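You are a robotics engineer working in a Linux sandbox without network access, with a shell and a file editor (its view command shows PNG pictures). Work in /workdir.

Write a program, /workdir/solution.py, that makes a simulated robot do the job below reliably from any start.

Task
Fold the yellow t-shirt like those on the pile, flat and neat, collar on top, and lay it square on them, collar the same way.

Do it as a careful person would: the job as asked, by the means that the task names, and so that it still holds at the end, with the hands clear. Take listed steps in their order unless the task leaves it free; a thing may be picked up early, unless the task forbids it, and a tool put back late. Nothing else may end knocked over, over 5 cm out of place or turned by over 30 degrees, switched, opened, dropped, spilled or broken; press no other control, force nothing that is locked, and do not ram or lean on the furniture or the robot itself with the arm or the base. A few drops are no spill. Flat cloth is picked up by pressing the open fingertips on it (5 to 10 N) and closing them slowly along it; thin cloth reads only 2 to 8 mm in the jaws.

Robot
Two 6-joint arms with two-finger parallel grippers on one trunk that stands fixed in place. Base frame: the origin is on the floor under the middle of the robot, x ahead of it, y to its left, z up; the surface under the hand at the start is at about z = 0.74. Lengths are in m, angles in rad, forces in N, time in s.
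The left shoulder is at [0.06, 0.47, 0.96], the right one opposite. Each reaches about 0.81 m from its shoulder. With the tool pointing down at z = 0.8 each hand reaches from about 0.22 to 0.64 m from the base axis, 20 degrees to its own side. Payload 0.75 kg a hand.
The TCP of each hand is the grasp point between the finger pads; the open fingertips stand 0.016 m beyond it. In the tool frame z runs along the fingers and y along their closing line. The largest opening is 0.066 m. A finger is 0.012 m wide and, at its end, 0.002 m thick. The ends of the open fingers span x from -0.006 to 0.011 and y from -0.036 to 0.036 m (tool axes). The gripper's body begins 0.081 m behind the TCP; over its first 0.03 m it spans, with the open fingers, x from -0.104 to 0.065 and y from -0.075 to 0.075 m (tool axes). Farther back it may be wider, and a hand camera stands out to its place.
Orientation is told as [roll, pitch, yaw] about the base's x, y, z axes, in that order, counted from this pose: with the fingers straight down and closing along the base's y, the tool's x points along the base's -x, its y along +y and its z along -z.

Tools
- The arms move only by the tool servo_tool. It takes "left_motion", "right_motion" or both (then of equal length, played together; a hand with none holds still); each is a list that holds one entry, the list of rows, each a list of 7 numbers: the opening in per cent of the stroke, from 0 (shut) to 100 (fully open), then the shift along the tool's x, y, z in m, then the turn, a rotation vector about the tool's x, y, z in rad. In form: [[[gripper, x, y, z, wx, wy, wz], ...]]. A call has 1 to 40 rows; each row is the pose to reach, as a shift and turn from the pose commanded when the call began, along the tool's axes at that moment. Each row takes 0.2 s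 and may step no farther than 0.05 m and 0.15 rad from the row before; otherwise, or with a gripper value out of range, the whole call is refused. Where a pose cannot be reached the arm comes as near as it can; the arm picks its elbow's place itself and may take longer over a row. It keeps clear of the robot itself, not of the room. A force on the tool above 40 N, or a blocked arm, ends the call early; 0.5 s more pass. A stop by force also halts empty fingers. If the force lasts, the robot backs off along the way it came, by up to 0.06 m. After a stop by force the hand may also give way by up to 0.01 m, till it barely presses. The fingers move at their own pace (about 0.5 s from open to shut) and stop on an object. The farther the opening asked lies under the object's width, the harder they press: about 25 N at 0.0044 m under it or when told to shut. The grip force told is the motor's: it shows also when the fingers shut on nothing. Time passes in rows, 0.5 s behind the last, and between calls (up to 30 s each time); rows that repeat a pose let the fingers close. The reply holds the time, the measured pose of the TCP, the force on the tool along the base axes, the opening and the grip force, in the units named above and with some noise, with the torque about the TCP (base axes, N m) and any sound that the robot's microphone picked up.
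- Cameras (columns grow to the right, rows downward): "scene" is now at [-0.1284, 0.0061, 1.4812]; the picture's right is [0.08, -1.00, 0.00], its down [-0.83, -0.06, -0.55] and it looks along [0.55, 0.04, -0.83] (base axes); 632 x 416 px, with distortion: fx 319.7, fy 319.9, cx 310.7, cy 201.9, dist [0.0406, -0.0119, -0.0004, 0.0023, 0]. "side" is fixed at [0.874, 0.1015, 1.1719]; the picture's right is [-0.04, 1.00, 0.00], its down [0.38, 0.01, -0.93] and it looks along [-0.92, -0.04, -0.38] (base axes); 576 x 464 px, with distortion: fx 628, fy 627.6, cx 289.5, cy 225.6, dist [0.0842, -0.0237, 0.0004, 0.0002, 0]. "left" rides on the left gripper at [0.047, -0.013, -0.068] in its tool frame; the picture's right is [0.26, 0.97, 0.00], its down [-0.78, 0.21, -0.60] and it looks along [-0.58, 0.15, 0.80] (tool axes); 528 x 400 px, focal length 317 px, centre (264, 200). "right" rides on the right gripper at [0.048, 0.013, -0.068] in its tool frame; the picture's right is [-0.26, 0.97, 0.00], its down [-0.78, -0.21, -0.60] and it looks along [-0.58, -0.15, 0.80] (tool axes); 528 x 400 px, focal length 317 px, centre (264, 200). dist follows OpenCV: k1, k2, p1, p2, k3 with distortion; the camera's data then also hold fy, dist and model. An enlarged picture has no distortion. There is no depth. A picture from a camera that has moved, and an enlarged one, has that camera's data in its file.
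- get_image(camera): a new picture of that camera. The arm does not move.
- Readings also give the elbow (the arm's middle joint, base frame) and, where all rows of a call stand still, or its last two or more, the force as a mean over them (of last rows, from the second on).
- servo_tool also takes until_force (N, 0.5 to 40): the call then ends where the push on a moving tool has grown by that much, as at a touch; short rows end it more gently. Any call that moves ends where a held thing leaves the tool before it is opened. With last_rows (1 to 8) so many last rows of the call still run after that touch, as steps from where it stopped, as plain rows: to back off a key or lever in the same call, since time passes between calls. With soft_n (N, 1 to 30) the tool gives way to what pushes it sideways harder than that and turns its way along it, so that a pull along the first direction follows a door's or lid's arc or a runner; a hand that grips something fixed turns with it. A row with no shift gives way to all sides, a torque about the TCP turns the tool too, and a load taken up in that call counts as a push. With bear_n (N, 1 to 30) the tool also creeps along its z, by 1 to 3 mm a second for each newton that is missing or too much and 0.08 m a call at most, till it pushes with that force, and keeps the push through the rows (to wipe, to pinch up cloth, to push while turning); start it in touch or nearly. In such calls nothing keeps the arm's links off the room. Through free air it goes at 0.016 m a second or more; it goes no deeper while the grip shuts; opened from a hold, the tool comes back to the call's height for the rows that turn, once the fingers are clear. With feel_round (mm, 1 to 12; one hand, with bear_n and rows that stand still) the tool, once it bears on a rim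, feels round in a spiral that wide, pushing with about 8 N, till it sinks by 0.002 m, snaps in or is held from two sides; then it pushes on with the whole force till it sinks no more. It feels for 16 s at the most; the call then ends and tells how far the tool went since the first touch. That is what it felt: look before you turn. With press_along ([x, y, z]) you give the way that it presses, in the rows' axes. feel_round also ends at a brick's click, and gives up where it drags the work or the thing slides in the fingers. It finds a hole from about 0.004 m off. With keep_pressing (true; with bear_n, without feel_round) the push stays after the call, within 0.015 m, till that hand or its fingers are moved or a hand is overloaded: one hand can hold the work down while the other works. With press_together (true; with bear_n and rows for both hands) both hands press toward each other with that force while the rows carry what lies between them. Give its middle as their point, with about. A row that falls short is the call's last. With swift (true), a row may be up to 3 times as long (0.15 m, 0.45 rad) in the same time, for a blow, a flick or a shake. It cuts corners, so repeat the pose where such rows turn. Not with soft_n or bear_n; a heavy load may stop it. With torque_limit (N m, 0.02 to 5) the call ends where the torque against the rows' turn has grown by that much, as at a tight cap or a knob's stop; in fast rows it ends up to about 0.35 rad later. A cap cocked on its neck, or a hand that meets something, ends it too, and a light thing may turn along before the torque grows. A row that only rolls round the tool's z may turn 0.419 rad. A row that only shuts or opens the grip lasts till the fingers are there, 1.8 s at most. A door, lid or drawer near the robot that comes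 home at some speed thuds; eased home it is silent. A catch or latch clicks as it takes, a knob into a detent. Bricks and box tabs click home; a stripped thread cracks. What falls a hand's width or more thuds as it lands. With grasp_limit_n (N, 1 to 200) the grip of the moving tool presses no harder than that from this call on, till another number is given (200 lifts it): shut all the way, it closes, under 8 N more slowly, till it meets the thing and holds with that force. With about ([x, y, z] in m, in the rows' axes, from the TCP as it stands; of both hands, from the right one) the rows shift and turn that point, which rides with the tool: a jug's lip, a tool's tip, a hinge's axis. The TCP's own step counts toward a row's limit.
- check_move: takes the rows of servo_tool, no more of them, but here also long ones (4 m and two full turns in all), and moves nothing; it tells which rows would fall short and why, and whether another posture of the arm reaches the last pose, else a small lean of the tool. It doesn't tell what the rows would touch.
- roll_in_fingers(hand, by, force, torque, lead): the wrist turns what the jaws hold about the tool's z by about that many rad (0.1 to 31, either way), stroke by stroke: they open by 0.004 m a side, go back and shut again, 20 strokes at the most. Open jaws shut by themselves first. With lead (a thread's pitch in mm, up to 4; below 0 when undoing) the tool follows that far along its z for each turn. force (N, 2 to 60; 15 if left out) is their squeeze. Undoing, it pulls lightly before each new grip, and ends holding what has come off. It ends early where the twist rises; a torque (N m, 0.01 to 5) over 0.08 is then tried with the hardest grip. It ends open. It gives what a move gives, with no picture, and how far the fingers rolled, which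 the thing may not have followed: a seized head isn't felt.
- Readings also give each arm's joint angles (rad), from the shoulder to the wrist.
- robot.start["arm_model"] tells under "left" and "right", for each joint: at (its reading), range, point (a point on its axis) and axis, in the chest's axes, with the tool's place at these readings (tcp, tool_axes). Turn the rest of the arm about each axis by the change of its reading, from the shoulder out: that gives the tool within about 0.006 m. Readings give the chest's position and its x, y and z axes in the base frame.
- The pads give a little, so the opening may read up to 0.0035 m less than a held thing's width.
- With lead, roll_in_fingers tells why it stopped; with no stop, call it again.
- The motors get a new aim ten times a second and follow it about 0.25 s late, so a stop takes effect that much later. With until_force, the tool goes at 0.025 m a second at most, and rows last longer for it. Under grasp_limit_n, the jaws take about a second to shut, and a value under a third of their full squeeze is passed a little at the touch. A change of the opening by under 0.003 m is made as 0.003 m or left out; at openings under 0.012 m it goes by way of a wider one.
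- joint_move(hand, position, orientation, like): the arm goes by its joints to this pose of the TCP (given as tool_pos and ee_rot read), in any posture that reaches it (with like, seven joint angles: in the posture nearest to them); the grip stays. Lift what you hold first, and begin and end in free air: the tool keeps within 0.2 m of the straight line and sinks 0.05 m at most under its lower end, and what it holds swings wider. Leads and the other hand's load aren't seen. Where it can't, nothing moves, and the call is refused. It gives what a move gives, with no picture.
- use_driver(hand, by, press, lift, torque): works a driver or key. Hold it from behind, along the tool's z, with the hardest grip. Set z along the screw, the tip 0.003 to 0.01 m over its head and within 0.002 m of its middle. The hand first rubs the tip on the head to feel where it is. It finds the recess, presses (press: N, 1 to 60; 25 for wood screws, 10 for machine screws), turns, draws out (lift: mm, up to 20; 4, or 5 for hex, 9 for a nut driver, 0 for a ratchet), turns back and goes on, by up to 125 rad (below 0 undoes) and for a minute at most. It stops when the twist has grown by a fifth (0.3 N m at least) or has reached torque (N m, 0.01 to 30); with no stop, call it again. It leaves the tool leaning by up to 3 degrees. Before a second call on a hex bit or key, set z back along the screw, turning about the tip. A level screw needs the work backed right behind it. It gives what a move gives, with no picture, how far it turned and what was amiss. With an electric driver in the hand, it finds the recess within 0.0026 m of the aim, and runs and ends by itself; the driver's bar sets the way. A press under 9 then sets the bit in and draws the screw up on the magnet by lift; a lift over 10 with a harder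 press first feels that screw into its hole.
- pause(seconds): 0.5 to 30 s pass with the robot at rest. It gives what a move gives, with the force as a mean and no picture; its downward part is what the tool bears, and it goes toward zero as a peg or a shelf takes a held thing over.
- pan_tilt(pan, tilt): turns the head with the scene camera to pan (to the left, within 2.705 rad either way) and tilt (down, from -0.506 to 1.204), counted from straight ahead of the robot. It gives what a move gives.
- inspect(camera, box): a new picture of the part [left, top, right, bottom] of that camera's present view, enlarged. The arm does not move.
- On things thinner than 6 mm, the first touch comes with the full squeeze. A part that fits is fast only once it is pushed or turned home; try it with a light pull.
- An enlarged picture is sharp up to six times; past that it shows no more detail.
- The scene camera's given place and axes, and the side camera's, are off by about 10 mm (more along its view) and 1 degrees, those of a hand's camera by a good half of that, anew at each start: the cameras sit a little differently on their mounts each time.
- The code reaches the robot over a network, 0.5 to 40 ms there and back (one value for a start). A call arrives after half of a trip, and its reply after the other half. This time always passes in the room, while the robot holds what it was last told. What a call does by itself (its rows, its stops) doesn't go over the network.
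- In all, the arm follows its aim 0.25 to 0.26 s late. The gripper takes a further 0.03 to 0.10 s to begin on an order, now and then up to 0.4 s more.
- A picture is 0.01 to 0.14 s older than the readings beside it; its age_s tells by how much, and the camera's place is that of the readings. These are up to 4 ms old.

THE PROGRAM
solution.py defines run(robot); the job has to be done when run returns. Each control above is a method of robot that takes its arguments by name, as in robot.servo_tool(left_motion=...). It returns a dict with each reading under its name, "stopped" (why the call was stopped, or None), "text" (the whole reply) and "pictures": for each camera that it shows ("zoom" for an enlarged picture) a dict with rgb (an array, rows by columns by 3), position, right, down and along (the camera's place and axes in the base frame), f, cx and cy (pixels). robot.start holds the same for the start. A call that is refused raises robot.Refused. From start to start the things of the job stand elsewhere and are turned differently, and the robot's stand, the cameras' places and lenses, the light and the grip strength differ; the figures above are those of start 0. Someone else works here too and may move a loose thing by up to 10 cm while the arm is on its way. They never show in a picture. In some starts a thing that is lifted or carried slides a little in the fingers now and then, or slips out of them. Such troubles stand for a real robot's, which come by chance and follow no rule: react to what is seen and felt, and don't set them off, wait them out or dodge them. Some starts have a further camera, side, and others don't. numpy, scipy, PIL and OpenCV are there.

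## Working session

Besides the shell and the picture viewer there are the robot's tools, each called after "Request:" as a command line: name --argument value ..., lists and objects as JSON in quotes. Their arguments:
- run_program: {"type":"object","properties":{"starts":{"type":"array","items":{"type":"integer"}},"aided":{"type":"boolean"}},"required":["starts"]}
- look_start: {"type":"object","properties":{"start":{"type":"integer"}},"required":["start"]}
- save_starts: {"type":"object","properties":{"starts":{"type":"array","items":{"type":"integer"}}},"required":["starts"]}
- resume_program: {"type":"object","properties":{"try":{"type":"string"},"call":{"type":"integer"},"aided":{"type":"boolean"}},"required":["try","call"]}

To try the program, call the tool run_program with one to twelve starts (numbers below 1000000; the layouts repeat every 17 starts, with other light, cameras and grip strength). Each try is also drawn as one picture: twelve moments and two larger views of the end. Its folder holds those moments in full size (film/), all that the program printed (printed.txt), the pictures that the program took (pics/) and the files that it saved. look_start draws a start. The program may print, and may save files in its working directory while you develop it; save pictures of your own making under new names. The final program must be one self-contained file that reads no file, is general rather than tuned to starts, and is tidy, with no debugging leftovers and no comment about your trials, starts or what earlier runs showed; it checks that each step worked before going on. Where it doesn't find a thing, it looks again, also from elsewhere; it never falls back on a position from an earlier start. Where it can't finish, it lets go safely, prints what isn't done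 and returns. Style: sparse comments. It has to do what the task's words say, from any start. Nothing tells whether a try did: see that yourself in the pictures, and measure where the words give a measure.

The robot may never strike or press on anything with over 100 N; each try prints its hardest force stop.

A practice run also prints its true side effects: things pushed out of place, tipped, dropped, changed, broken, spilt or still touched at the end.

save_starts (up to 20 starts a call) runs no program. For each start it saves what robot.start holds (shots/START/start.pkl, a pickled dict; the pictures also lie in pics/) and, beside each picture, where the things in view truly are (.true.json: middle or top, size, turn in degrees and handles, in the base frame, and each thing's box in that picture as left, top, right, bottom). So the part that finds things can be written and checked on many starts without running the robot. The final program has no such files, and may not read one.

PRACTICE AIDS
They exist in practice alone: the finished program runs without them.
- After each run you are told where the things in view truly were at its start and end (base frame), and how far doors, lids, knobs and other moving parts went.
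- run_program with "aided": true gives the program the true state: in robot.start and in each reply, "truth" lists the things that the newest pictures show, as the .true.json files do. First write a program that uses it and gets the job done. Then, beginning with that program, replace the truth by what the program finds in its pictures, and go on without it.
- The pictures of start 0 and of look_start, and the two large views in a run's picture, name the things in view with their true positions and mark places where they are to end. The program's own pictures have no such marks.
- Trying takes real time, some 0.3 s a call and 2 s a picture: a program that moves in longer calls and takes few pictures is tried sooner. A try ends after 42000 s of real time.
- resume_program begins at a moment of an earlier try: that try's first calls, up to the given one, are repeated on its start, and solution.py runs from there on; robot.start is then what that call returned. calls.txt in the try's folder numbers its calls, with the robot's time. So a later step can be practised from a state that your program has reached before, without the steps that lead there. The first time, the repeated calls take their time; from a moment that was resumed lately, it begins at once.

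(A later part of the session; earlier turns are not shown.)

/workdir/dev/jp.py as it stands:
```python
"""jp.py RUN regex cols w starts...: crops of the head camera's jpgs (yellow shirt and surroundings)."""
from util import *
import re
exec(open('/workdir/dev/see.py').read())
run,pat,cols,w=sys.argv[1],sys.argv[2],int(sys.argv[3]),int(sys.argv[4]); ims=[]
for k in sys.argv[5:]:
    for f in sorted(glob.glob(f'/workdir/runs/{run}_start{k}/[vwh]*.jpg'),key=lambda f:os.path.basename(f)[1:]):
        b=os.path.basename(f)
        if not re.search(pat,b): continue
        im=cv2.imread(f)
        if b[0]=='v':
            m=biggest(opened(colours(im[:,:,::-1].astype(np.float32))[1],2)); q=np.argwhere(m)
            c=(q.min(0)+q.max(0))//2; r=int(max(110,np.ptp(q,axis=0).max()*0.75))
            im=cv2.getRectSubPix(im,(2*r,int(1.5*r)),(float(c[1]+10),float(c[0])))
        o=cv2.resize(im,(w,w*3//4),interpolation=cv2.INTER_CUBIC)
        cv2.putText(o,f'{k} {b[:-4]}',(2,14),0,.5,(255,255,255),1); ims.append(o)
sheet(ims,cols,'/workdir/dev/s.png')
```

Request:
run_program --starts '[18,19,22,23,24,25,26,28,29,30,31,32]' --aided true

```text
start 18: the program ran to its end; ended at 117 s after 115 calls; force stops 0; side effects: none; picture: runs/013_start18/film.png
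truly, at the start (base frame, m): yellow t-shirt middle [0.31, 0.058, 0.768], its own corners (two of the hem, then the upper outer ends) [[0.25, 0.085, 0.742], [0.266, -0.005, 0.742], [0.292, -0.037, 0.741], [0.278, 0.146, 0.741]], the middle of its top edge [0.406, 0.024, 0.742], 20% lying open; folded white t-shirt middle [0.41, -0.449, 0.771], turned -60.0 degrees; folded green t-shirt middle [0.406, -0.451, 0.75], turned -62.0 degrees
truly, at the end (base frame, m): yellow t-shirt middle [0.438, 0.0, 0.75], its own corners (two of the hem, then the upper outer ends) [[0.637, -0.008, 0.755], [0.626, -0.022, 0.781], [0.337, -0.031, 0.766], [0.332, 0.035, 0.771]], the middle of its top edge [0.251, -0.006, 0.746], 45% lying open; folded white t-shirt middle [0.41, -0.449, 0.771], turned -60.0 degrees; folded green t-shirt middle [0.406, -0.451, 0.75], turned -62.0 degrees

start 19: the program ran to its end; ended at 127 s after 146 calls; force stops 0; side effects: none; picture: runs/013_start19/film.png
truly, at the start (base frame, m): yellow t-shirt middle [0.432, 0.026, 0.768], its own corners (two of the hem, then the upper outer ends) [[0.381, 0.067, 0.742], [0.372, -0.024, 0.742], [0.389, -0.061, 0.741], [0.424, 0.119, 0.741]], the middle of its top edge [0.515, -0.033, 0.742], 21% lying open; folded white t-shirt middle [0.43, -0.359, 0.771], turned -68.0 degrees; folded green t-shirt middle [0.428, -0.356, 0.75], turned -70.0 degrees
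truly, at the end (base frame, m): yellow t-shirt middle [0.401, -0.337, 0.79], its own corners (two of the hem, then the upper outer ends) [[0.484, -0.273, 0.792], [0.455, -0.319, 0.795], [0.412, -0.406, 0.783], [0.341, -0.266, 0.747]], the middle of its top edge [0.496, -0.292, 0.797], 27% lying open; folded white t-shirt middle [0.428, -0.371, 0.771], turned -63.0 degrees; folded green t-shirt middle [0.427, -0.359, 0.75], turned -70.0 degrees

start 22: the program ran to its end; ended at 115 s after 117 calls; force stops 0; side effects: none; picture: runs/013_start22/film.png
truly, at the start (base frame, m): yellow t-shirt middle [0.369, -0.013, 0.768], its own corners (two of the hem, then the upper outer ends) [[0.304, -0.004, 0.742], [0.344, -0.087, 0.742], [0.378, -0.11, 0.741], [0.314, 0.062, 0.741]], the middle of its top edge [0.47, -0.02, 0.742], 21% lying open
truly, at the end (base frame, m): yellow t-shirt middle [0.436, -0.016, 0.752], its own corners (two of the hem, then the upper outer ends) [[0.586, -0.04, 0.752], [0.627, -0.029, 0.774], [0.323, -0.05, 0.752], [0.339, -0.004, 0.754]], the middle of its top edge [0.259, -0.014, 0.742], 41% lying open; folded white t-shirt middle [0.395, -0.503, 0.771], turned -105.0 degrees; folded green t-shirt middle [0.393, -0.5, 0.75], turned -107.0 degrees

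start 23: the program ran to its end; ended at 150 s after 152 calls; force stops 0; side effects: none; picture: runs/013_start23/film.png
truly, at the start (base frame, m): yellow t-shirt middle [0.37, 0.004, 0.768], its own corners (two of the hem, then the upper outer ends) [[0.32, 0.046, 0.742], [0.31, -0.045, 0.742], [0.326, -0.083, 0.741], [0.364, 0.097, 0.741]], the middle of its top edge [0.452, -0.056, 0.742], 21% lying open; folded white t-shirt middle [0.399, -0.386, 0.771], turned -114.0 degrees; folded green t-shirt middle [0.397, -0.377, 0.75], turned -116.0 degrees
truly, at the end (base frame, m): yellow t-shirt middle [0.379, -0.366, 0.798], its own corners (two of the hem, then the upper outer ends) [[0.432, -0.363, 0.796], [0.452, -0.417, 0.797], [0.324, -0.461, 0.785], [0.365, -0.254, 0.741]], the middle of its top edge [0.479, -0.417, 0.789], 27% lying open; folded white t-shirt middle [0.396, -0.394, 0.771], turned -110.0 degrees; folded green t-shirt middle [0.397, -0.378, 0.75], turned -116.0 degrees

start 24: the program ran to its end; ended at 121 s after 128 calls; force stops 0; side effects: none; picture: runs/013_start24/film.png
truly, at the start (base frame, m): yellow t-shirt middle [0.435, 0.064, 0.768], its own corners (two of the hem, then the upper outer ends) [[0.379, 0.098, 0.742], [0.384, 0.006, 0.742], [0.407, -0.028, 0.741], [0.413, 0.155, 0.741]], the middle of its top edge [0.527, 0.02, 0.742], 21% lying open
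truly, at the end (base frame, m): yellow t-shirt middle [0.588, -0.001, 0.755], its own corners (two of the hem, then the upper outer ends) [[0.645, -0.024, 0.77], [0.642, -0.046, 0.762], [0.592, -0.121, 0.741], [0.591, 0.098, 0.747]], the middle of its top edge [0.7, -0.001, 0.742], 31% lying open; folded white t-shirt middle [0.394, -0.471, 0.771], turned -113.0 degrees; folded green t-shirt middle [0.392, -0.462, 0.75], turned -115.0 degrees

start 25: the program ran to its end; ended at 149 s after 155 calls; force stops 0; side effects: none; picture: runs/013_start25/film.png
truly, at the start (base frame, m): yellow t-shirt middle [0.367, -0.008, 0.768], its own corners (two of the hem, then the upper outer ends) [[0.302, -0.014, 0.742], [0.361, -0.085, 0.742], [0.399, -0.099, 0.741], [0.296, 0.053, 0.741]], the middle of its top edge [0.468, 0.009, 0.742], 21% lying open; folded white t-shirt middle [0.512, -0.365, 0.771], turned -73.0 degrees; folded green t-shirt middle [0.51, -0.358, 0.75], turned -75.0 degrees
truly, at the end (base frame, m): yellow t-shirt middle [0.527, -0.219, 0.766], its own corners (two of the hem, then the upper outer ends) [[0.598, -0.163, 0.752], [0.598, -0.217, 0.766], [0.491, -0.457, 0.788], [0.497, -0.092, 0.741]], the middle of its top edge [0.633, -0.25, 0.759], 39% lying open; folded white t-shirt middle [0.512, -0.365, 0.771], turned -73.0 degrees; folded green t-shirt middle [0.51, -0.358, 0.75], turned -75.0 degrees

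start 26: the program ran to its end; ended at 120 s after 113 calls; force stops 0; side effects: none; picture: runs/013_start26/film.png
truly, at the start (base frame, m): yellow t-shirt middle [0.437, 0.112, 0.768], its own corners (two of the hem, then the upper outer ends) [[0.377, 0.139, 0.742], [0.393, 0.048, 0.742], [0.42, 0.017, 0.741], [0.404, 0.2, 0.741]], the middle of its top edge [0.533, 0.079, 0.742], 20% lying open; folded white t-shirt middle [0.387, -0.295, 0.771], turned -65.0 degrees; folded green t-shirt middle [0.384, -0.294, 0.75], turned -68.0 degrees
truly, at the end (base frame, m): yellow t-shirt middle [0.433, 0.03, 0.751], its own corners (two of the hem, then the upper outer ends) [[0.594, -0.018, 0.749], [0.619, -0.026, 0.778], [0.348, 0.027, 0.771], [0.359, 0.094, 0.768]], the middle of its top edge [0.259, 0.052, 0.749], 40% lying open; folded white t-shirt middle [0.387, -0.295, 0.771], turned -65.0 degrees; folded green t-shirt middle [0.384, -0.294, 0.75], turned -68.0 degrees

start 28: the program ran to its end; ended at 115 s after 115 calls; force stops 0; side effects: none; picture: runs/013_start28/film.png
truly, at the start (base frame, m): yellow t-shirt middle [0.479, 0.067, 0.768], its own corners (two of the hem, then the upper outer ends) [[0.414, 0.077, 0.742], [0.453, -0.006, 0.742], [0.486, -0.029, 0.741], [0.425, 0.144, 0.741]], the middle of its top edge [0.58, 0.058, 0.742], 20% lying open
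truly, at the end (base frame, m): yellow t-shirt middle [0.448, 0.0, 0.75], its own corners (two of the hem, then the upper outer ends) [[0.645, 0.019, 0.764], [0.667, -0.046, 0.75], [0.379, -0.055, 0.759], [0.359, 0.013, 0.748]], the middle of its top edge [0.259, -0.007, 0.742], 49% lying open; folded white t-shirt middle [0.467, -0.392, 0.771], turned -119.0 degrees; folded green t-shirt middle [0.465, -0.384, 0.75], turned -121.0 degrees

start 29: the program ran to its end; ended at 122 s after 114 calls; force stops 0; side effects: none; picture: runs/013_start29/film.png
truly, at the start (base frame, m): yellow t-shirt middle [0.42, 0.076, 0.768], its own corners (two of the hem, then the upper outer ends) [[0.355, 0.088, 0.742], [0.392, 0.004, 0.742], [0.425, -0.021, 0.741], [0.368, 0.154, 0.741]], the middle of its top edge [0.521, 0.065, 0.742], 20% lying open; folded white t-shirt middle [0.461, -0.359, 0.771], turned -88.0 degrees
truly, at the end (base frame, m): yellow t-shirt middle [0.438, 0.019, 0.75], its own corners (two of the hem, then the upper outer ends) [[0.632, 0.011, 0.762], [0.647, -0.02, 0.749], [0.329, -0.012, 0.749], [0.346, 0.018, 0.747]], the middle of its top edge [0.249, 0.035, 0.742], 48% lying open; folded white t-shirt middle [0.461, -0.359, 0.771], turned -88.0 degrees; folded green t-shirt middle [0.459, -0.355, 0.75], turned -90.0 degrees

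start 30: the program ran to its end; ended at 131 s after 146 calls; force stops 0; side effects: none; picture: runs/013_start30/film.png
truly, at the start (base frame, m): yellow t-shirt middle [0.43, 0.149, 0.768], its own corners (two of the hem, then the upper outer ends) [[0.367, 0.166, 0.742], [0.397, 0.079, 0.742], [0.427, 0.052, 0.741], [0.385, 0.231, 0.741]], the middle of its top edge [0.53, 0.13, 0.742], 20% lying open; folded white t-shirt middle [0.503, -0.381, 0.771], turned -113.0 degrees; folded green t-shirt middle [0.501, -0.372, 0.75], turned -115.0 degrees
truly, at the end (base frame, m): yellow t-shirt middle [0.529, -0.247, 0.768], its own corners (two of the hem, then the upper outer ends) [[0.573, -0.196, 0.747], [0.589, -0.205, 0.755], [0.48, -0.483, 0.787], [0.552, -0.064, 0.744]], the middle of its top edge [0.63, -0.293, 0.759], 41% lying open; folded white t-shirt middle [0.503, -0.381, 0.771], turned -113.0 degrees; folded green t-shirt middle [0.501, -0.372, 0.75], turned -115.0 degrees

start 31: the program ran to its end; ended at 132 s after 144 calls; force stops 0; side effects: none; picture: runs/013_start31/film.png
truly, at the start (base frame, m): yellow t-shirt middle [0.363, 0.149, 0.768], its own corners (two of the hem, then the upper outer ends) [[0.304, 0.177, 0.742], [0.317, 0.086, 0.742], [0.342, 0.054, 0.741], [0.334, 0.237, 0.741]], the middle of its top edge [0.458, 0.111, 0.742], 20% lying open; folded white t-shirt middle [0.406, -0.255, 0.771], turned -57.0 degrees; folded green t-shirt middle [0.402, -0.256, 0.75], turned -59.0 degrees
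truly, at the end (base frame, m): yellow t-shirt middle [0.372, -0.253, 0.793], its own corners (two of the hem, then the upper outer ends) [[0.39, -0.167, 0.796], [0.406, -0.211, 0.795], [0.434, -0.232, 0.783], [0.292, -0.191, 0.741]], the middle of its top edge [0.46, -0.181, 0.783], 30% lying open; folded white t-shirt middle [0.402, -0.267, 0.771], turned -53.0 degrees; folded green t-shirt middle [0.402, -0.256, 0.75], turned -60.0 degrees

start 32: the program ran to its end; ended at 147 s after 155 calls; force stops 0; side effects: none; picture: runs/013_start32/film.png
truly, at the start (base frame, m): yellow t-shirt middle [0.389, 0.152, 0.768], its own corners (two of the hem, then the upper outer ends) [[0.327, 0.173, 0.742], [0.352, 0.085, 0.742], [0.381, 0.056, 0.741], [0.349, 0.237, 0.741]], the middle of its top edge [0.488, 0.127, 0.742], 21% lying open
truly, at the end (base frame, m): yellow t-shirt middle [0.427, -0.333, 0.791], its own corners (two of the hem, then the upper outer ends) [[0.493, -0.268, 0.796], [0.552, -0.308, 0.783], [0.392, -0.455, 0.791], [0.396, -0.187, 0.744]], the middle of its top edge [0.52, -0.368, 0.787], 28% lying open; folded white t-shirt middle [0.449, -0.37, 0.771], turned -99.0 degrees; folded green t-shirt middle [0.448, -0.371, 0.75], turned -102.0 degrees
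```

```bash
cd /workdir/runs; for k in 18 19 22 23 24 25 26 28 29 30 31 32; do echo "== $k"; grep -E "^(pile|refit|   profile|   flap|   width|hem end|bundle|tow |FAILED|STOP|LOST|nipped)" -A0 013_start$k/log.txt | cut -c1-150; done
```

```text
== 18
pile [ 0.41024293 -0.45143481] 29.74817918234215 [0.22082713 0.18582941]
--
refit [ 0.269 -0.003] 179.7
   profile left [175, 191, 189, 175, 142, 124, 102, 78]
   profile right [150, 196, 196, 180, 135, 117, 103, 81]
--
   flap from -0.13 0.171 at [-0.095 -0.047] edge 0.103
--
   profile left [84, 81, 77, 78, 80, 78, 74, 75]
   profile right [160, 198, 198, 180, 131, 113, 93, 69]
--
   flap from -0.119 0.178 at [-0.087  0.038] edge 0.107
--
   profile left [90, 87, 83, 84, 84, 80, 74, 72]
   profile right [87, 80, 78, 72, 71, 73, 73, 67]
--
LOST t=113.5 real=2766  
--
FAILED the cloth slipped
== 19
pile [ 0.43001752 -0.35886053] 21.153812255379805 [0.22240559 0.18433835]
--
refit [ 0.26  -0.004] -179.0
   profile left [150, 202, 233, 215, 172, 115, 100, 93]
   profile right [155, 186, 186, 173, 121, 102, 89, 82]
--
   flap from -0.134 0.218 at [-0.086  0.001] edge 0.115
--
   profile left [93, 88, 81, 77, 76, 78, 91, 93]
   profile right [161, 187, 186, 173, 121, 102, 89, 80]
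--
   flap from -0.14 0.162 at [-0.089  0.056] edge 0.123
--
   profile left [95, 88, 83, 80, 78, 76, 83, 83]
   profile right [100, 95, 88, 76, 74, 79, 80, 80]
--
nipped t=97.0 real=2081  
--
   width 0.196 span 0.180 got 0.176 [-2.7, 3.0]
   width 0.196 span 0.192 got 0.188 [-3.6, 4.0]
   width 0.196 span 0.204 got 0.199 [-3.1, 3.5]
   width 0.196 span 0.216 got 0.210 [-4.3, 4.4]
--
hem end -0.396 [0.656 0.003] goal [0.644 0.004] from [ 0.281 -0.006] collar 0.027 station -0.021
--
bundle [ 0.559 -0.002] 3 [0.208 0.228] on pile [0.249 0.287] -18
--
nipped t=117.1 real=2697  
--
tow [-0.07  -0.071] cost 0.02 to 21 want 21 tip [-0.068 -0.059]
--
bundle [ 0.404 -0.326] 23 [0.209 0.231] on pile [-0.013  0.04 ] 2
== 22
pile [ 0.3925617  -0.50315885] -15.515486632992914 [0.21940066 0.18620893]
--
refit [ 0.27  -0.011] -178.7
   profile left [166, 187, 196, 183, 140, 113, 86, 67]
   profile right [149, 184, 183, 170, 113, 98, 87, 80]
--
   flap from -0.13 0.185 at [-0.08  -0.031] edge 0.106
--
   profile left [90, 86, 78, 71, 64, 57, 46, 31]
   profile right [151, 184, 183, 170, 111, 96, 87, 78]
--
   flap from -0.128 0.163 at [-0.076  0.053] edge 0.114
--
   profile left [93, 88, 82, 75, 68, 59, 44, 21]
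   profile right [97, 92, 77, 81, 90, 95, 96, 94]
--
LOST t=112.1 real=2678  
--
FAILED the cloth slipped
== 23
pile [ 0.39919741 -0.38279338] -24.10985355995526 [0.22017384 0.18265805]
--
refit [0.264 0.009] 178.6
   profile left [162, 183, 190, 188, 134, 111, 86, 69]
   profile right [149, 182, 180, 167, 112, 106, 99, 92]
--
   flap from -0.133 0.175 at [-0.098 -0.038] edge 0.112
--
   profile left [87, 82, 75, 73, 72, 69, 64, 61]
   profile right [153, 182, 180, 167, 112, 106, 99, 92]
--
   flap from -0.125 0.158 at [-0.089  0.054] edge 0.116
--
   profile left [95, 92, 85, 81, 80, 75, 68, 63]
   profile right [92, 89, 86, 81, 80, 83, 88, 86]
--
nipped t=118.4 real=2964  
--
   width 0.188 span 0.172 got 0.168 [-3.6, 4.9]
   width 0.188 span 0.184 got 0.180 [-3.3, 4.1]
   width 0.188 span 0.196 got 0.192 [-3.9, 3.6]
   width 0.188 span 0.208 got 0.203 [-3.2, 4.5]
--
hem end -0.41 [ 0.673 -0.001] goal [ 0.67  -0.007] from [0.289 0.01 ] collar 0.023 station -0.025
--
bundle [ 0.583 -0.001] -6 [0.219 0.232] on pile [0.012 0.423] 18
--
nipped t=139.5 real=3506  
--
tow [-0.009 -0.103] cost 0.01 to -23 want -24 tip [-0.014 -0.085]
--
bundle [ 0.396 -0.362] -9 [0.202 0.239] on pile [-0.012  0.018] 15
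== 24
pile [ 0.39181624 -0.46873697] -22.3909801745628 [0.2190414  0.18263107]
--
refit [ 0.271 -0.001] 179.1
   profile left [149, 188, 195, 193, 133, 112, 89, 72]
   profile right [148, 181, 194, 188, 108, 91, 74, 59]
--
   flap from -0.145 0.181 at [-0.095 -0.037] edge 0.12
--
   profile left [95, 91, 82, 79, 77, 77, 75, 72]
   profile right [150, 181, 194, 188, 108, 91, 74, 59]
--
   flap from -0.141 0.18 at [-0.092  0.036] edge 0.125
--
   profile left [121, 115, 104, 97, 90, 84, 79, 74]
   profile right [89, 86, 77, 76, 74, 69, 66, 57]
--
nipped t=96.8 real=2189  
--
   width 0.210 span 0.194 got 0.190 [-0.8, 2.9]
   width 0.210 span 0.206 got 0.201 [-2.7, 3.6]
   width 0.210 span 0.218 got 0.214 [-3.3, 3.6]
   width 0.210 span 0.230 got 0.223 [-4.5, 4.1]
--
hem end -0.411 [ 0.682 -0.007] goal [ 0.663 -0.002] from [0.3   0.015] collar 0.027 station -0.028
--
bundle [ 0.595 -0.002] -6 [0.215 0.241] on pile [0.015 0.509] 16
--
LOST t=117.5 real=2896  
--
FAILED the cloth slipped
== 25
pile [ 0.51339158 -0.36393438] 14.851276508940757 [0.2211085  0.18686715]
--
refit [0.265 0.013] 177.8
   profile left [162, 182, 198, 194, 136, 114, 96, 87]
   profile right [157, 191, 206, 191, 137, 119, 99, 87]
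--
   flap from -0.138 0.182 at [-0.104 -0.029] edge 0.113
--
   profile left [89, 87, 81, 75, 73, 69, 64, 57]
   profile right [157, 191, 206, 191, 137, 119, 99, 87]
--
   flap from -0.134 0.188 at [-0.097  0.022] edge 0.109
--
   profile left [98, 97, 91, 85, 81, 74, 66, 60]
   profile right [90, 87, 81, 75, 74, 73, 71, 71]
--
nipped t=118.6 real=3165  
--
   width 0.189 span 0.173 got 0.167 [-1.9, 3.4]
   width 0.189 span 0.185 got 0.181 [-2.1, 3.8]
   width 0.189 span 0.197 got 0.192 [-2.0, 4.0]
   width 0.189 span 0.209 got 0.202 [-3.4, 4.1]
--
hem end -0.408 [ 0.672 -0.003] goal [ 0.66  -0.002] from [0.294 0.016] collar 0.019 station -0.029
--
bundle [0.588 0.007] -7 [0.213 0.215] on pile [0.177 0.335] -24
--
nipped t=139.1 real=3496  
--
tow [-0.041 -0.094] cost 0.02 to 16 want 17 tip [-0.038 -0.075]
--
bundle [ 0.519 -0.263] 8 [0.193 0.376] on pile [0.034 0.096] -9
== 26
pile [ 0.38817159 -0.29711508] 24.59155902616475 [0.22108301 0.18309294]
--
refit [0.275 0.048] 173.4
   profile left [155, 173, 184, 171, 136, 110, 86, 73]
   profile right [156, 195, 200, 173, 129, 111, 95, 81]
--
   flap from -0.119 0.171 at [-0.07 -0.05] edge 0.116
--
   profile left [94, 85, 72, 68, 64, 56, 46, 37]
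   profile right [162, 197, 201, 175, 131, 111, 93, 77]
--
   flap from -0.116 0.187 at [-0.068  0.031] edge 0.1
--
   profile left [110, 101, 86, 80, 72, 59, 43, 23]
   profile right [87, 82, 70, 69, 71, 74, 75, 73]
--
LOST t=116.4 real=3065  
--
FAILED the cloth slipped
== 28
pile [ 0.46318353 -0.39005781] -27.547600330740224 [0.22294312 0.18400803]
--
refit [0.265 0.003] 178.4
   profile left [170, 183, 192, 169, 122, 114, 109, 100]
   profile right [141, 168, 175, 178, 111, 100, 84, 63]
--
   flap from -0.134 0.177 at [-0.1   -0.046] edge 0.124
--
   profile left [99, 98, 89, 88, 89, 90, 94, 97]
   profile right [145, 168, 175, 179, 113, 100, 84, 65]
--
   flap from -0.151 0.16 at [-0.115  0.06 ] edge 0.138
--
   profile left [101, 98, 91, 90, 90, 92, 96, 97]
   profile right [108, 105, 98, 89, 83, 80, 74, 55]
--
LOST t=111.7 real=2407  
--
FAILED the cloth slipped
== 29
pile [ 0.46025035 -0.35720018] 0.5273316306701509 [0.21992297 0.18526175]
--
refit [0.26  0.031] 175.9
   profile left [164, 186, 209, 194, 133, 111, 94, 90]
   profile right [144, 190, 192, 178, 113, 103, 99, 93]
--
   flap from -0.132 0.19 at [-0.097 -0.026] edge 0.116
--
   profile left [96, 92, 86, 80, 79, 77, 73, 72]
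   profile right [146, 190, 192, 178, 113, 103, 99, 92]
--
   flap from -0.146 0.165 at [-0.111  0.05 ] edge 0.123
--
   profile left [102, 100, 94, 90, 87, 83, 79, 75]
   profile right [94, 91, 86, 82, 80, 79, 75, 74]
--
LOST t=118.8 real=3306  
--
FAILED the cloth slipped
== 30
pile [ 0.50087637 -0.37933402] -21.818022379431962 [0.2197812  0.18337727]
--
refit [0.262 0.009] 177.9
   profile left [161, 188, 187, 177, 150, 130, 110, 84]
   profile right [159, 189, 191, 189, 129, 113, 99, 95]
--
   flap from -0.134 0.174 at [-0.085 -0.041] edge 0.111
--
   profile left [81, 75, 67, 67, 63, 58, 52, 42]
   profile right [169, 189, 191, 187, 125, 109, 95, 87]
--
   flap from -0.134 0.178 at [-0.085  0.03 ] edge 0.119
--
   profile left [89, 83, 75, 75, 68, 62, 52, 40]
   profile right [102, 94, 85, 75, 67, 65, 63, 59]
--
nipped t=99.3 real=2255  
--
   width 0.189 span 0.173 got 0.167 [-1.6, 2.9]
   width 0.189 span 0.185 got 0.179 [-3.2, 3.9]
   width 0.189 span 0.197 got 0.192 [-3.9, 3.9]
   width 0.189 span 0.209 got 0.202 [-4.6, 5.0]
--
hem end -0.396 [ 0.657 -0.006] goal [ 0.638 -0.007] from [0.287 0.002] collar 0.029 station -0.026
--
bundle [ 0.593 -0.003] -11 [0.243 0.25 ] on pile [-0.054  0.384] 11
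--
nipped t=120.4 real=3132  
--
tow [ 0.012 -0.117] cost 0.01 to -22 want -22 tip [ 0.012 -0.098]
--
bundle [ 0.515 -0.27 ] 4 [0.19 0.42] on pile [-0.028  0.106] 26
== 31
pile [ 0.40711348 -0.2576754 ] 32.61296815799628 [0.22187203 0.18419483]
--
refit [0.274 0.076] 170.9
   profile left [149, 185, 195, 200, 163, 123, 98, 64]
   profile right [162, 188, 197, 190, 121, 106, 101, 87]
--
   flap from -0.133 0.182 at [-0.089 -0.039] edge 0.122
--
   profile left [92, 91, 88, 83, 81, 79, 78, 70]
   profile right [166, 189, 197, 190, 121, 105, 101, 87]
--
   flap from -0.136 0.182 at [-0.091  0.036] edge 0.121
--
   profile left [95, 95, 93, 88, 85, 82, 79, 70]
   profile right [103, 95, 85, 74, 71, 67, 63, 57]
--
nipped t=99.2 real=2194  
--
   width 0.197 span 0.181 got 0.180 [-0.9, 5.0]
   width 0.197 span 0.193 got 0.192 [-0.2, 5.2]
   width 0.197 span 0.205 got 0.203 [-1.9, 4.7]
   width 0.197 span 0.217 got 0.213 [-2.0, 4.8]
--
hem end -0.405 [0.674 0.012] goal [0.663 0.015] from [0.296 0.068] collar 0.026 station -0.022
--
bundle [0.582 0.026] -3 [0.222 0.235] on pile [0.306 0.135] -38
--
nipped t=121.4 real=3132  
--
tow [-0.077 -0.07 ] cost 0.06 to 34 want 35 tip [-0.078 -0.055]
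--
bundle [ 0.37 -0.24] 51 [0.219 0.249] on pile [-0.02   0.039] 16
== 32
pile [ 0.44860547 -0.36849022] -8.63999309142303 [0.22121635 0.18232487]
--
refit [0.262 0.025] 175.9
   profile left [161, 185, 185, 164, 136, 117, 95, 67]
   profile right [143, 185, 196, 196, 110, 96, 81, 63]
--
   flap from -0.115 0.171 at [-0.073 -0.05 ] edge 0.099
--
   profile left [88, 87, 84, 84, 84, 82, 79, 74]
   profile right [153, 186, 196, 196, 110, 94, 79, 61]
--
   flap from -0.124 0.179 at [-0.085  0.036] edge 0.104
--
   profile left [90, 89, 86, 85, 84, 82, 79, 73]
   profile right [94, 89, 83, 79, 75, 71, 69, 67]
--
nipped t=115.9 real=3103  
--
   width 0.184 span 0.168 got 0.165 [-1.3, 3.1]
   width 0.184 span 0.180 got 0.177 [-2.2, 3.7]
   width 0.184 span 0.192 got 0.188 [-3.9, 4.2]
   width 0.184 span 0.204 got 0.197 [-5.1, 5.6]
--
hem end -0.407 [ 0.668 -0.005] goal [ 0.665 -0.003] from [0.279 0.021] collar 0.03 station -0.018
--
bundle [0.58  0.018] -14 [0.224 0.231] on pile [0.072 0.402] -6
--
nipped t=137.2 real=3478  
--
tow [-0.017 -0.105] cost 0.0 to -9 want -9 tip [-0.013 -0.096]
--
bundle [ 0.428 -0.324] -5 [0.22  0.284] on pile [-0.027  0.041] 4
```

```bash
cd /workdir/dev; python3 big.py 013 '^v.*(sides|flap)_raw' 5 300 18 19 22 23 24 25
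```

```text
(no output)
```

View /workdir/dev/s.png

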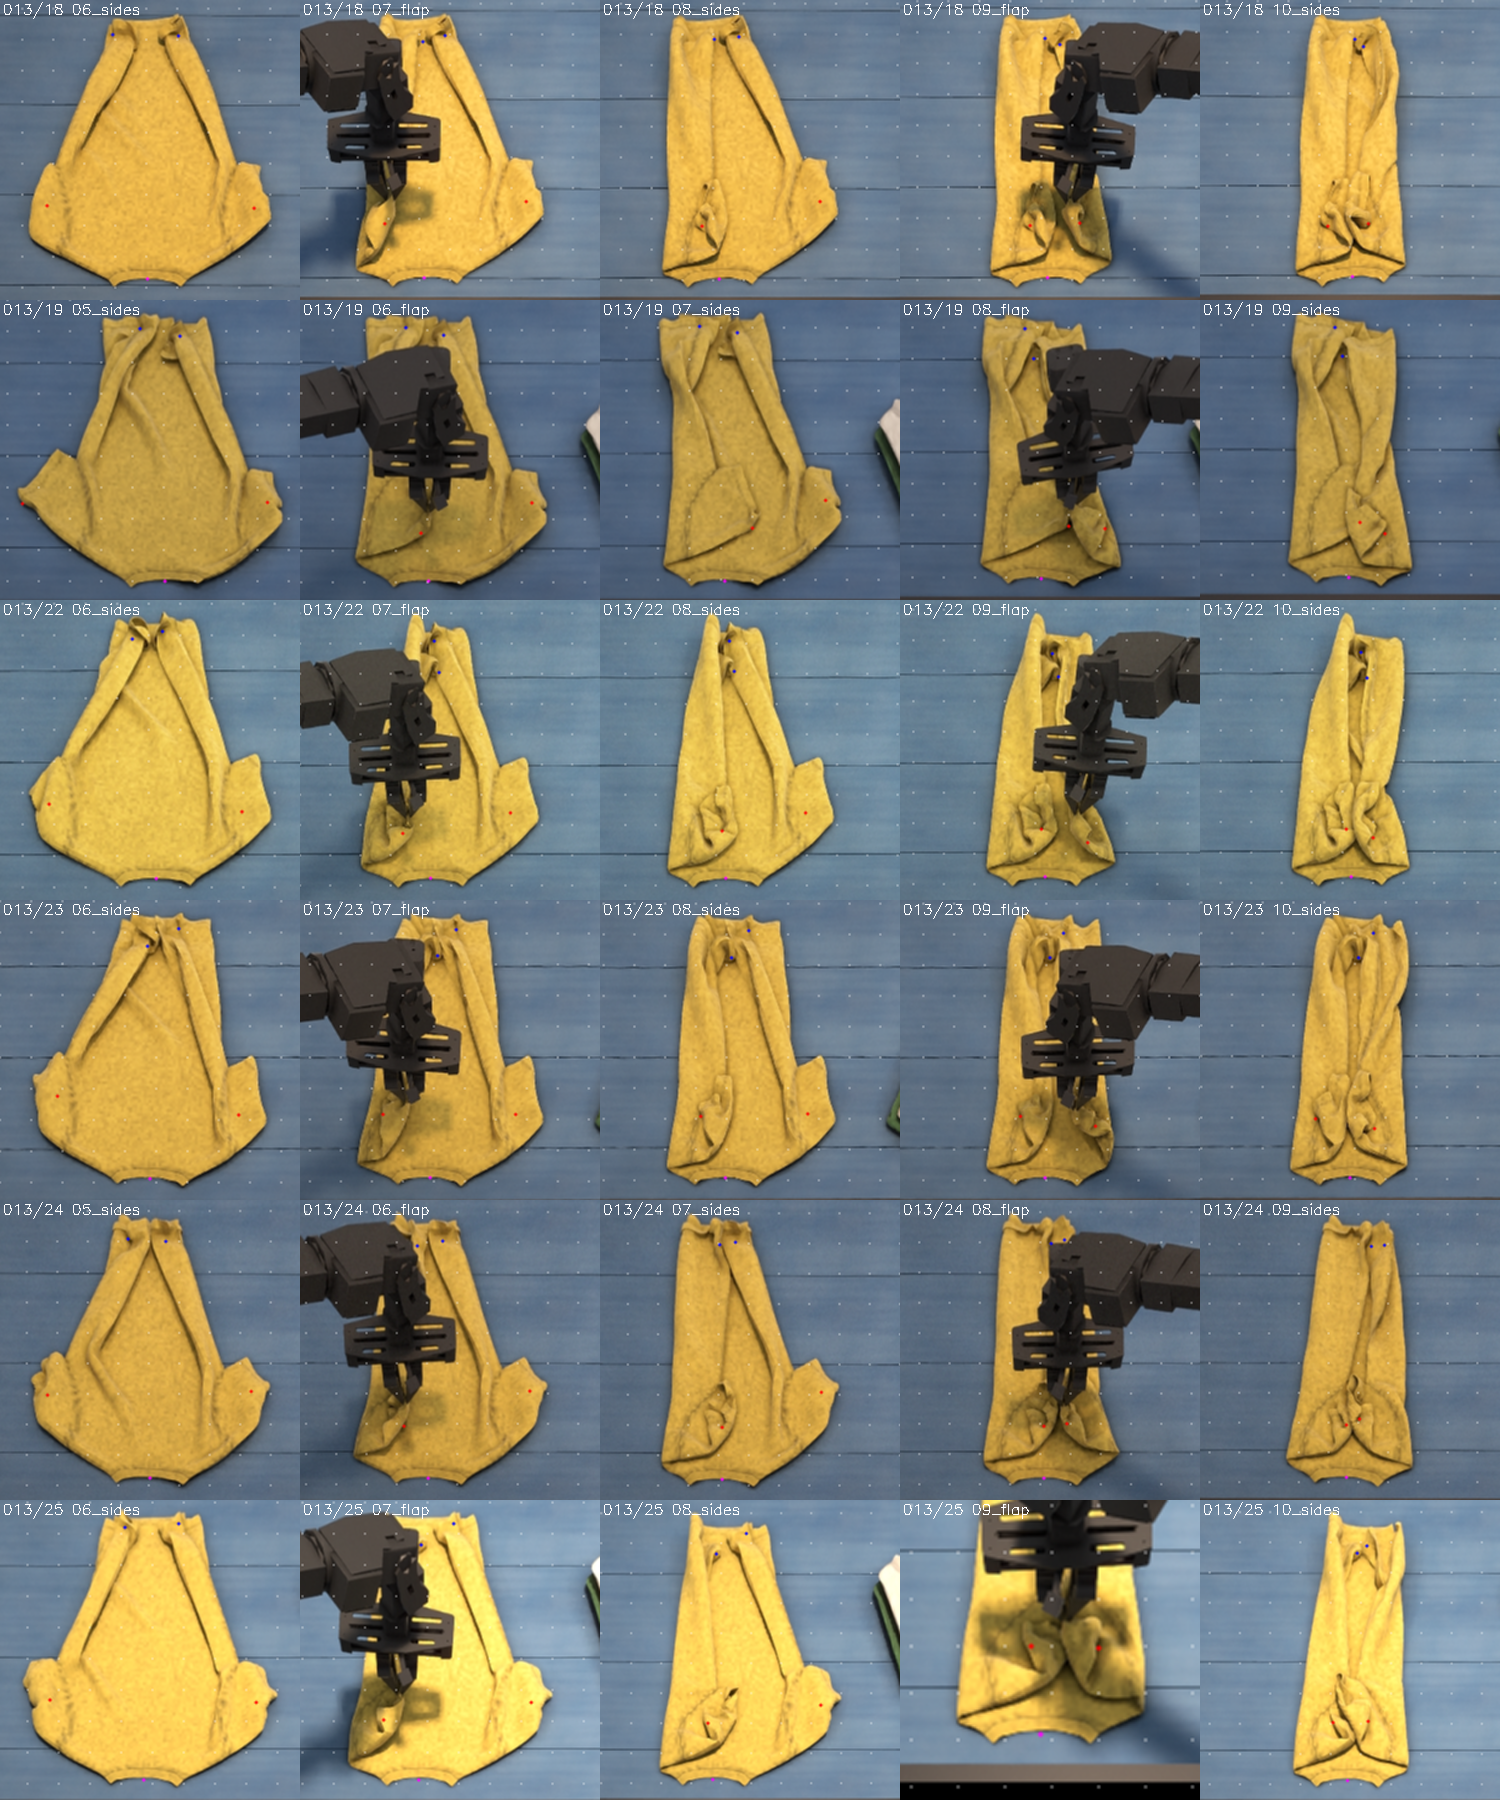

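```bash
cd /workdir/runs; for k in 18 19 22 23 24 25 26 28 29 30 31 32; do echo "== $k"; grep -E "^(LOST|nipped)" -B3 -A2 013_start$k/log.txt | cut -c1-150 | grep -v truth; done
```

```text
== 18
down t=110.6 real=2566  
     l [0.2876, 0.086, 0.7634] err [ 5 -4 11] rerr 0.03 F [-5.9, 11.4, 20.0] w 0.0428 0.1
     r [0.2868, -0.0893, 0.7659] err [ 4  3 12] rerr 0.02 F [-6.1, -11.2, 20.5] w 0.0422 0.1
LOST t=113.5 real=2766  
     l [0.2829, 0.0756, 0.7803] err [ 0  2 -7] rerr 0.02 F [1.2, -0.4, -4.7] w 0.0027 32.7
     r [0.2837, -0.0777, 0.7837] err [ 1 -2 -6] rerr 0.02 F [2.3, 1.1, -4.6] w 0.0 24.9
== 19
down t=94.1 real=2001  
     l [0.2822, 0.0914, 0.7684] err [ 4 -4 11] rerr 0.02 F [-5.1, 9.0, 18.8] w 0.0419 0.1
     r [0.2847, -0.1043, 0.7733] err [4 3 6] rerr 0.02 F [1.0, 0.5, 4.0] w 0.0416 0.0
nipped t=97.0 real=2081  
     l [0.2791, 0.0805, 0.7855] err [ 0  2 -6] rerr 0.01 F [2.1, -2.5, -5.0] w 0.0029 19.8
     r [0.2804, -0.0927, 0.7918] err [ 0 -2 -5] rerr 0.02 F [2.2, 1.9, -4.9] w 0.0048 3.1
--
v14_bundle
down t=114.2 real=2435  
     r [0.4901, -0.0889, 0.7819] err [-1  3 15] rerr 0.03 F [-13.9, -12.0, 19.8] w 0.0509 0.1
nipped t=117.1 real=2697  
     r [0.4888, -0.0759, 0.8002] err [ -1  -1 -12] rerr 0.02 F [5.2, 3.0, -4.9] w 0.007 4.1
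tow [-0.07  -0.071] cost 0.02 to 21 want 21 tip [-0.068 -0.059]
== 22
down t=109.2 real=2470  
     l [0.2879, 0.0822, 0.7659] err [ 0 -1  3] rerr 0.01 F [-2.9, 4.7, 5.4] w 0.0426 0.1
     r [0.2878, -0.1083, 0.7575] err [2 0 5] rerr 0.01 F [-1.6, -3.4, 5.3] w 0.0422 0.1
LOST t=112.1 real=2678  
     l [0.2859, 0.0683, 0.7813] err [-2  2 -8] rerr 0.02 F [0.7, -1.3, -4.7] w 0.0023 29.5
     r [0.2842, -0.093, 0.7748] err [-1 -1 -6] rerr 0.01 F [1.7, 1.6, -4.8] w 0.0 23.3
== 23
down t=115.4 real=2706  
     l [0.2927, 0.1031, 0.7719] err [ 2 -4  8] rerr 0.01 F [-2.6, 3.4, 10.9] w 0.0403 0.0
     r [0.2877, -0.0836, 0.7703] err [4 3 6] rerr 0.02 F [-0.6, 0.3, 8.3] w 0.0425 0.1
nipped t=118.4 real=2964  
     l [0.2899, 0.0938, 0.7883] err [ 0  3 -7] rerr 0.02 F [0.5, -2.3, -4.9] w 0.0026 33.6
     r [0.2845, -0.0723, 0.7864] err [ 0 -3 -7] rerr 0.02 F [0.8, 1.5, -3.9] w 0.0029 33.0
--
v15_bundle
down t=136.5 real=3449  
     r [0.5574, -0.1113, 0.7754] err [ 2  2 10] rerr 0.01 F [-5.1, -3.4, 7.8] w 0.0562 0.0
nipped t=139.5 real=3506  
     r [0.5536, -0.0937, 0.7852] err [ -4  -2 -19] rerr 0.03 F [2.4, 0.5, -5.5] w 0.0041 32.9
tow [-0.009 -0.103] cost 0.01 to -23 want -24 tip [-0.014 -0.085]
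== 24
down t=93.8 real=2117  
     l [0.2998, 0.119, 0.7624] err [ 4 -3  9] rerr 0.02 F [-5.4, 10.5, 17.8] w 0.0428 0.1
     r [0.2988, -0.0895, 0.7683] err [0 2 5] rerr 0.01 F [-5.1, -4.0, 7.1] w 0.0419 0.1
nipped t=96.8 real=2189  
     l [0.2953, 0.1073, 0.7801] err [ 0  2 -6] rerr 0.01 F [1.9, -2.2, -4.8] w 0.003 32.8
     r [0.2989, -0.0762, 0.7844] err [ 0 -1 -7] rerr 0.02 F [2.6, 3.2, -4.3] w 0.0025 33.2
--
v14_bundle
down t=114.8 real=2690  
     r [0.5687, -0.1188, 0.7731] err [-3  3  7] rerr 0.02 F [-11.1, -5.8, 10.0] w 0.0524 0.0
LOST t=117.5 real=2896  
     l [0.2907, 0.4204, 1.0792] err [ 1  0 -1] rerr 0.01 F [3.1, -0.8, 2.2] w 0.0391 0.1
     r [0.5717, -0.105, 0.7873] err [ -2  -1 -16] rerr 0.03 F [9.5, 3.5, -5.6] w 0.0 0.9
== 25
down t=115.5 real=2965  
     l [0.2968, 0.1142, 0.7636] err [1 1 4] rerr 0.01 F [-3.7, 5.7, 7.7] w 0.0429 0.3
     r [0.2898, -0.0798, 0.7713] err [2 2 5] rerr 0.01 F [-2.2, -3.1, 6.7] w 0.0422 0.1
nipped t=118.6 real=3165  
     l [0.2964, 0.0972, 0.7814] err [ 1  1 -6] rerr 0.01 F [4.5, -4.7, -5.7] w 0.0027 27.5
     r [0.2889, -0.0683, 0.787] err [ 0 -3 -8] rerr 0.02 F [1.6, 2.3, -4.7] w 0.0023 28.1
--
v15_bundle
down t=135.9 real=3438  
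     r [0.5302, -0.0875, 0.7744] err [-4  3  9] rerr 0.02 F [-14.5, -10.0, 12.6] w 0.0555 0.1
nipped t=139.1 real=3496  
     r [0.5327, -0.0722, 0.7836] err [ -4  -3 -20] rerr 0.04 F [1.6, 0.4, -4.4] w 0.0023 20.2
tow [-0.041 -0.094] cost 0.02 to 16 want 17 tip [-0.038 -0.075]
== 26
down t=113.4 real=2857  
     l [0.3094, 0.1571, 0.7688] err [ 8 -1  5] rerr 0.02 F [-2.3, 5.2, 14.2] w 0.0419 0.1
     r [0.2845, -0.0428, 0.7703] err [0 0 7] rerr 0.01 F [-6.7, -10.8, 13.7] w 0.0428 0.3
LOST t=116.4 real=3065  
     l [0.3016, 0.144, 0.785] err [ 2  3 -7] rerr 0.02 F [2.1, -3.0, -5.3] w 0.0025 23.6
     r [0.2868, -0.0306, 0.7849] err [ 0 -4 -9] rerr 0.02 F [-0.5, 1.2, -4.2] w 0.0 4.9
== 28
down t=108.8 real=2330  
     l [0.2896, 0.1032, 0.7745] err [ 2 -4  6] rerr 0.01 F [-2.4, 0.9, 7.8] w 0.0416 0.1
     r [0.2883, -0.1082, 0.7632] err [1 3 9] rerr 0.02 F [-9.7, -14.1, 23.1] w 0.0422 0.1
LOST t=111.7 real=2407  
     l [0.2888, 0.0944, 0.7911] err [ 2  4 -7] rerr 0.02 F [2.5, -1.8, -4.4] w 0.0019 20.9
     r [0.2875, -0.0942, 0.7795] err [ 0  0 -7] rerr 0.01 F [2.1, 2.0, -5.1] w 0.0 16.5
== 29
down t=115.9 real=3205  
     l [0.2906, 0.1323, 0.7668] err [2 0 7] rerr 0.01 F [-4.5, 4.7, 9.3] w 0.0428 0.1
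     r [0.282, -0.0613, 0.7689] err [ 2 -1  7] rerr 0.01 F [-3.8, -8.1, 9.7] w 0.041 0.1
LOST t=118.8 real=3306  
     l [0.2877, 0.1179, 0.7849] err [ 0  2 -6] rerr 0.02 F [2.6, -2.1, -5.0] w 0.0 25.4
     r [0.2804, -0.0459, 0.7838] err [-1 -2 -9] rerr 0.02 F [2.1, 1.6, -4.4] w 0.0035 32.7
== 30
down t=96.5 real=2184  
     l [0.2927, 0.0963, 0.7655] err [-1  0  2] rerr 0.00 F [-3.3, 5.3, 9.5] w 0.0427 0.1
     r [0.2824, -0.094, 0.762] err [1 1 4] rerr 0.01 F [-1.7, -1.1, 5.3] w 0.0418 0.1
nipped t=99.3 real=2255  
     l [0.2947, 0.0835, 0.7812] err [ 2  3 -8] rerr 0.02 F [3.6, -3.3, -4.9] w 0.0024 23.3
     r [0.281, -0.08, 0.7798] err [-1 -1 -6] rerr 0.01 F [1.9, 1.4, -4.0] w 0.0019 31.6
--
     r [0.5746, -0.1244, 0.7659] err [-4  5  1] rerr 0.01 F [-7.1, -3.1, 3.2] w 0.0564 0.0
down t=117.7 real=2954  
     r [0.5766, -0.1241, 0.7657] err [-2  5  8] rerr 0.02 F [-15.2, -8.3, 11.4] w 0.0562 0.0
nipped t=120.4 real=3132  
     r [0.5789, -0.1087, 0.778] err [ -4  -1 -17] rerr 0.03 F [2.9, 1.1, -5.8] w 0.0022 31.5
tow [ 0.012 -0.117] cost 0.01 to -22 want -22 tip [ 0.012 -0.098]
== 31
down t=96.2 real=2123  
     l [0.3119, 0.1652, 0.7672] err [7 0 8] rerr 0.01 F [-4.7, 8.8, 21.3] w 0.042 0.0
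     r [0.2837, -0.0291, 0.7656] err [0 1 8] rerr 0.01 F [-6.4, -11.9, 16.9] w 0.0425 0.1
nipped t=99.2 real=2194  
     l [0.3034, 0.1528, 0.7837] err [ 1  4 -7] rerr 0.02 F [2.9, -2.0, -4.2] w 0.0033 29.6
     r [0.2867, -0.016, 0.7819] err [ 0 -2 -7] rerr 0.02 F [2.1, 2.9, -4.7] w 0.0022 30.0
--
     r [0.4978, -0.0476, 0.7756] err [ 0  5 10] rerr 0.01 F [1.2, 0.2, 1.4] w 0.0561 0.1
down t=118.4 real=2927  
     r [0.4977, -0.048, 0.7694] err [ 0  5 13] rerr 0.01 F [-3.1, -3.7, 8.3] w 0.0559 0.0
nipped t=121.4 real=3132  
     r [0.4955, -0.0337, 0.7816] err [ -3  -3 -17] rerr 0.03 F [0.7, 0.9, -4.9] w 0.0035 29.9
tow [-0.077 -0.07 ] cost 0.06 to 34 want 35 tip [-0.078 -0.055]
== 32
down t=112.9 real=2900  
     l [0.2871, 0.1147, 0.7673] err [5 2 4] rerr 0.01 F [-3.5, 8.2, 13.5] w 0.0428 0.0
     r [0.2702, -0.0701, 0.7675] err [ 2 -3  4] rerr 0.01 F [-2.8, -6.6, 5.4] w 0.042 0.1
nipped t=115.9 real=3103  
     l [0.283, 0.1027, 0.7801] err [  2   6 -11] rerr 0.03 F [-0.2, -0.3, -4.1] w 0.0031 25.5
     r [0.2687, -0.0539, 0.7831] err [-1 -4 -8] rerr 0.02 F [1.0, -0.1, -4.9] w 0.0041 4.6
--
v15_bundle
down t=134.3 real=3429  
     r [0.532, -0.0915, 0.7758] err [-3  7  9] rerr 0.03 F [-7.1, -5.8, 9.2] w 0.0525 0.0
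nipped t=137.2 real=3478  
     r [0.536, -0.0813, 0.7898] err [ -3   0 -16] rerr 0.03 F [3.4, 2.8, -4.5] w 0.0036 24.4
tow [-0.017 -0.105] cost 0.0 to -9 want -9 tip [-0.013 -0.096]
```

```bash
cd /workdir/dev; python3 jp.py 013 '^v.*(raised|landed|bundle)' 4 400 19 23 24 25 30 31 32; diff <(sed -n '/def nip/,/def unclasp/p' act_012.py) <(sed -n '/def nip/,/def unclasp/p' act.py); sed -n '/def touch_down/,/def pinch/p' act_012.py
```

```text
12c12,14
<         aim = self.touch_down(poses, opening, 8.5, 0.045)
---
>         aim = self.touch_down(poses, opening, 7.0, 0.045)
>         aim = {h: lift(aim[h], a.pos(h)[2] - 2.5 * give(h, *poses[h])) for h in poses}
>         widths = np.r_[np.linspace(opening, 0, 7), 0]
14c16
<         for width in np.linspace(opening, 0, 7)[1:]:
---
>         for width, order in zip(widths, widths[1:]):
16c18
<             legs.append({h: (aim[h] + (opening - width) / 2 * across[h] * (1, 1, -1) + rise * (across[h][2] + 0.5) * UP, None, width / STROKE)
---
>             legs.append({h: (aim[h] + (opening - width) / 2 * across[h] * (1, 1, -1) + rise * (across[h][2] + 0.5) * UP, None, order / STROKE)
18c20
<         legs += [{h: (legs[-1][h][0] + z * UP,) for h in poses} for z in (0.0015, 0.003, 0.03)]
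---
>         legs += [{h: (legs[-1][h][0] + z * UP,) for h in poses} for z in (0.0015, 0.003, 0.022)]
22d23
<         for h in poses: hand_shot(self, h, 'nip')  #D
    def touch_down(self, poses, opening, force=10.5, hover=0.04, again=False):
        """Brings the open hands down on poses (hand -> (position, rotation)); gives the positions that press with the force."""
        a = self.arms
        above = [] if again else [{h: (p + (hover + 0.07) * UP, R, opening / STROKE) for h, (p, R) in poses.items()}]
        self.carry(above + [{**{h: (p + hover * UP, R, opening / STROKE) for h, (p, R) in poses.items()}, 'step': 0.04}], step=0.1, swift=True)
        aim = {h: p - self.lag(h) * (1, 1, 0) - (force - 6) * give(h, p) * UP for h, (p, R) in poses.items()}
        for _ in range(4):
            self.carry({h: (aim[h],) for h in poses}, step=0.025)
            st(a, 'down', poses)  #D
            short = {h: force - a.r[h + '_force'][2] for h in poses}
            aim = {h: aim[h] - np.clip(short[h] * give(h, aim[h]), -0.008, 0.012) * UP for h in poses}
            if max(short.values()) < 3.5:
                break
        return aim

    def pinch(self, holds, toward, opening=0.036, hover=0.04, rise=0.04, lean=0.0):
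```

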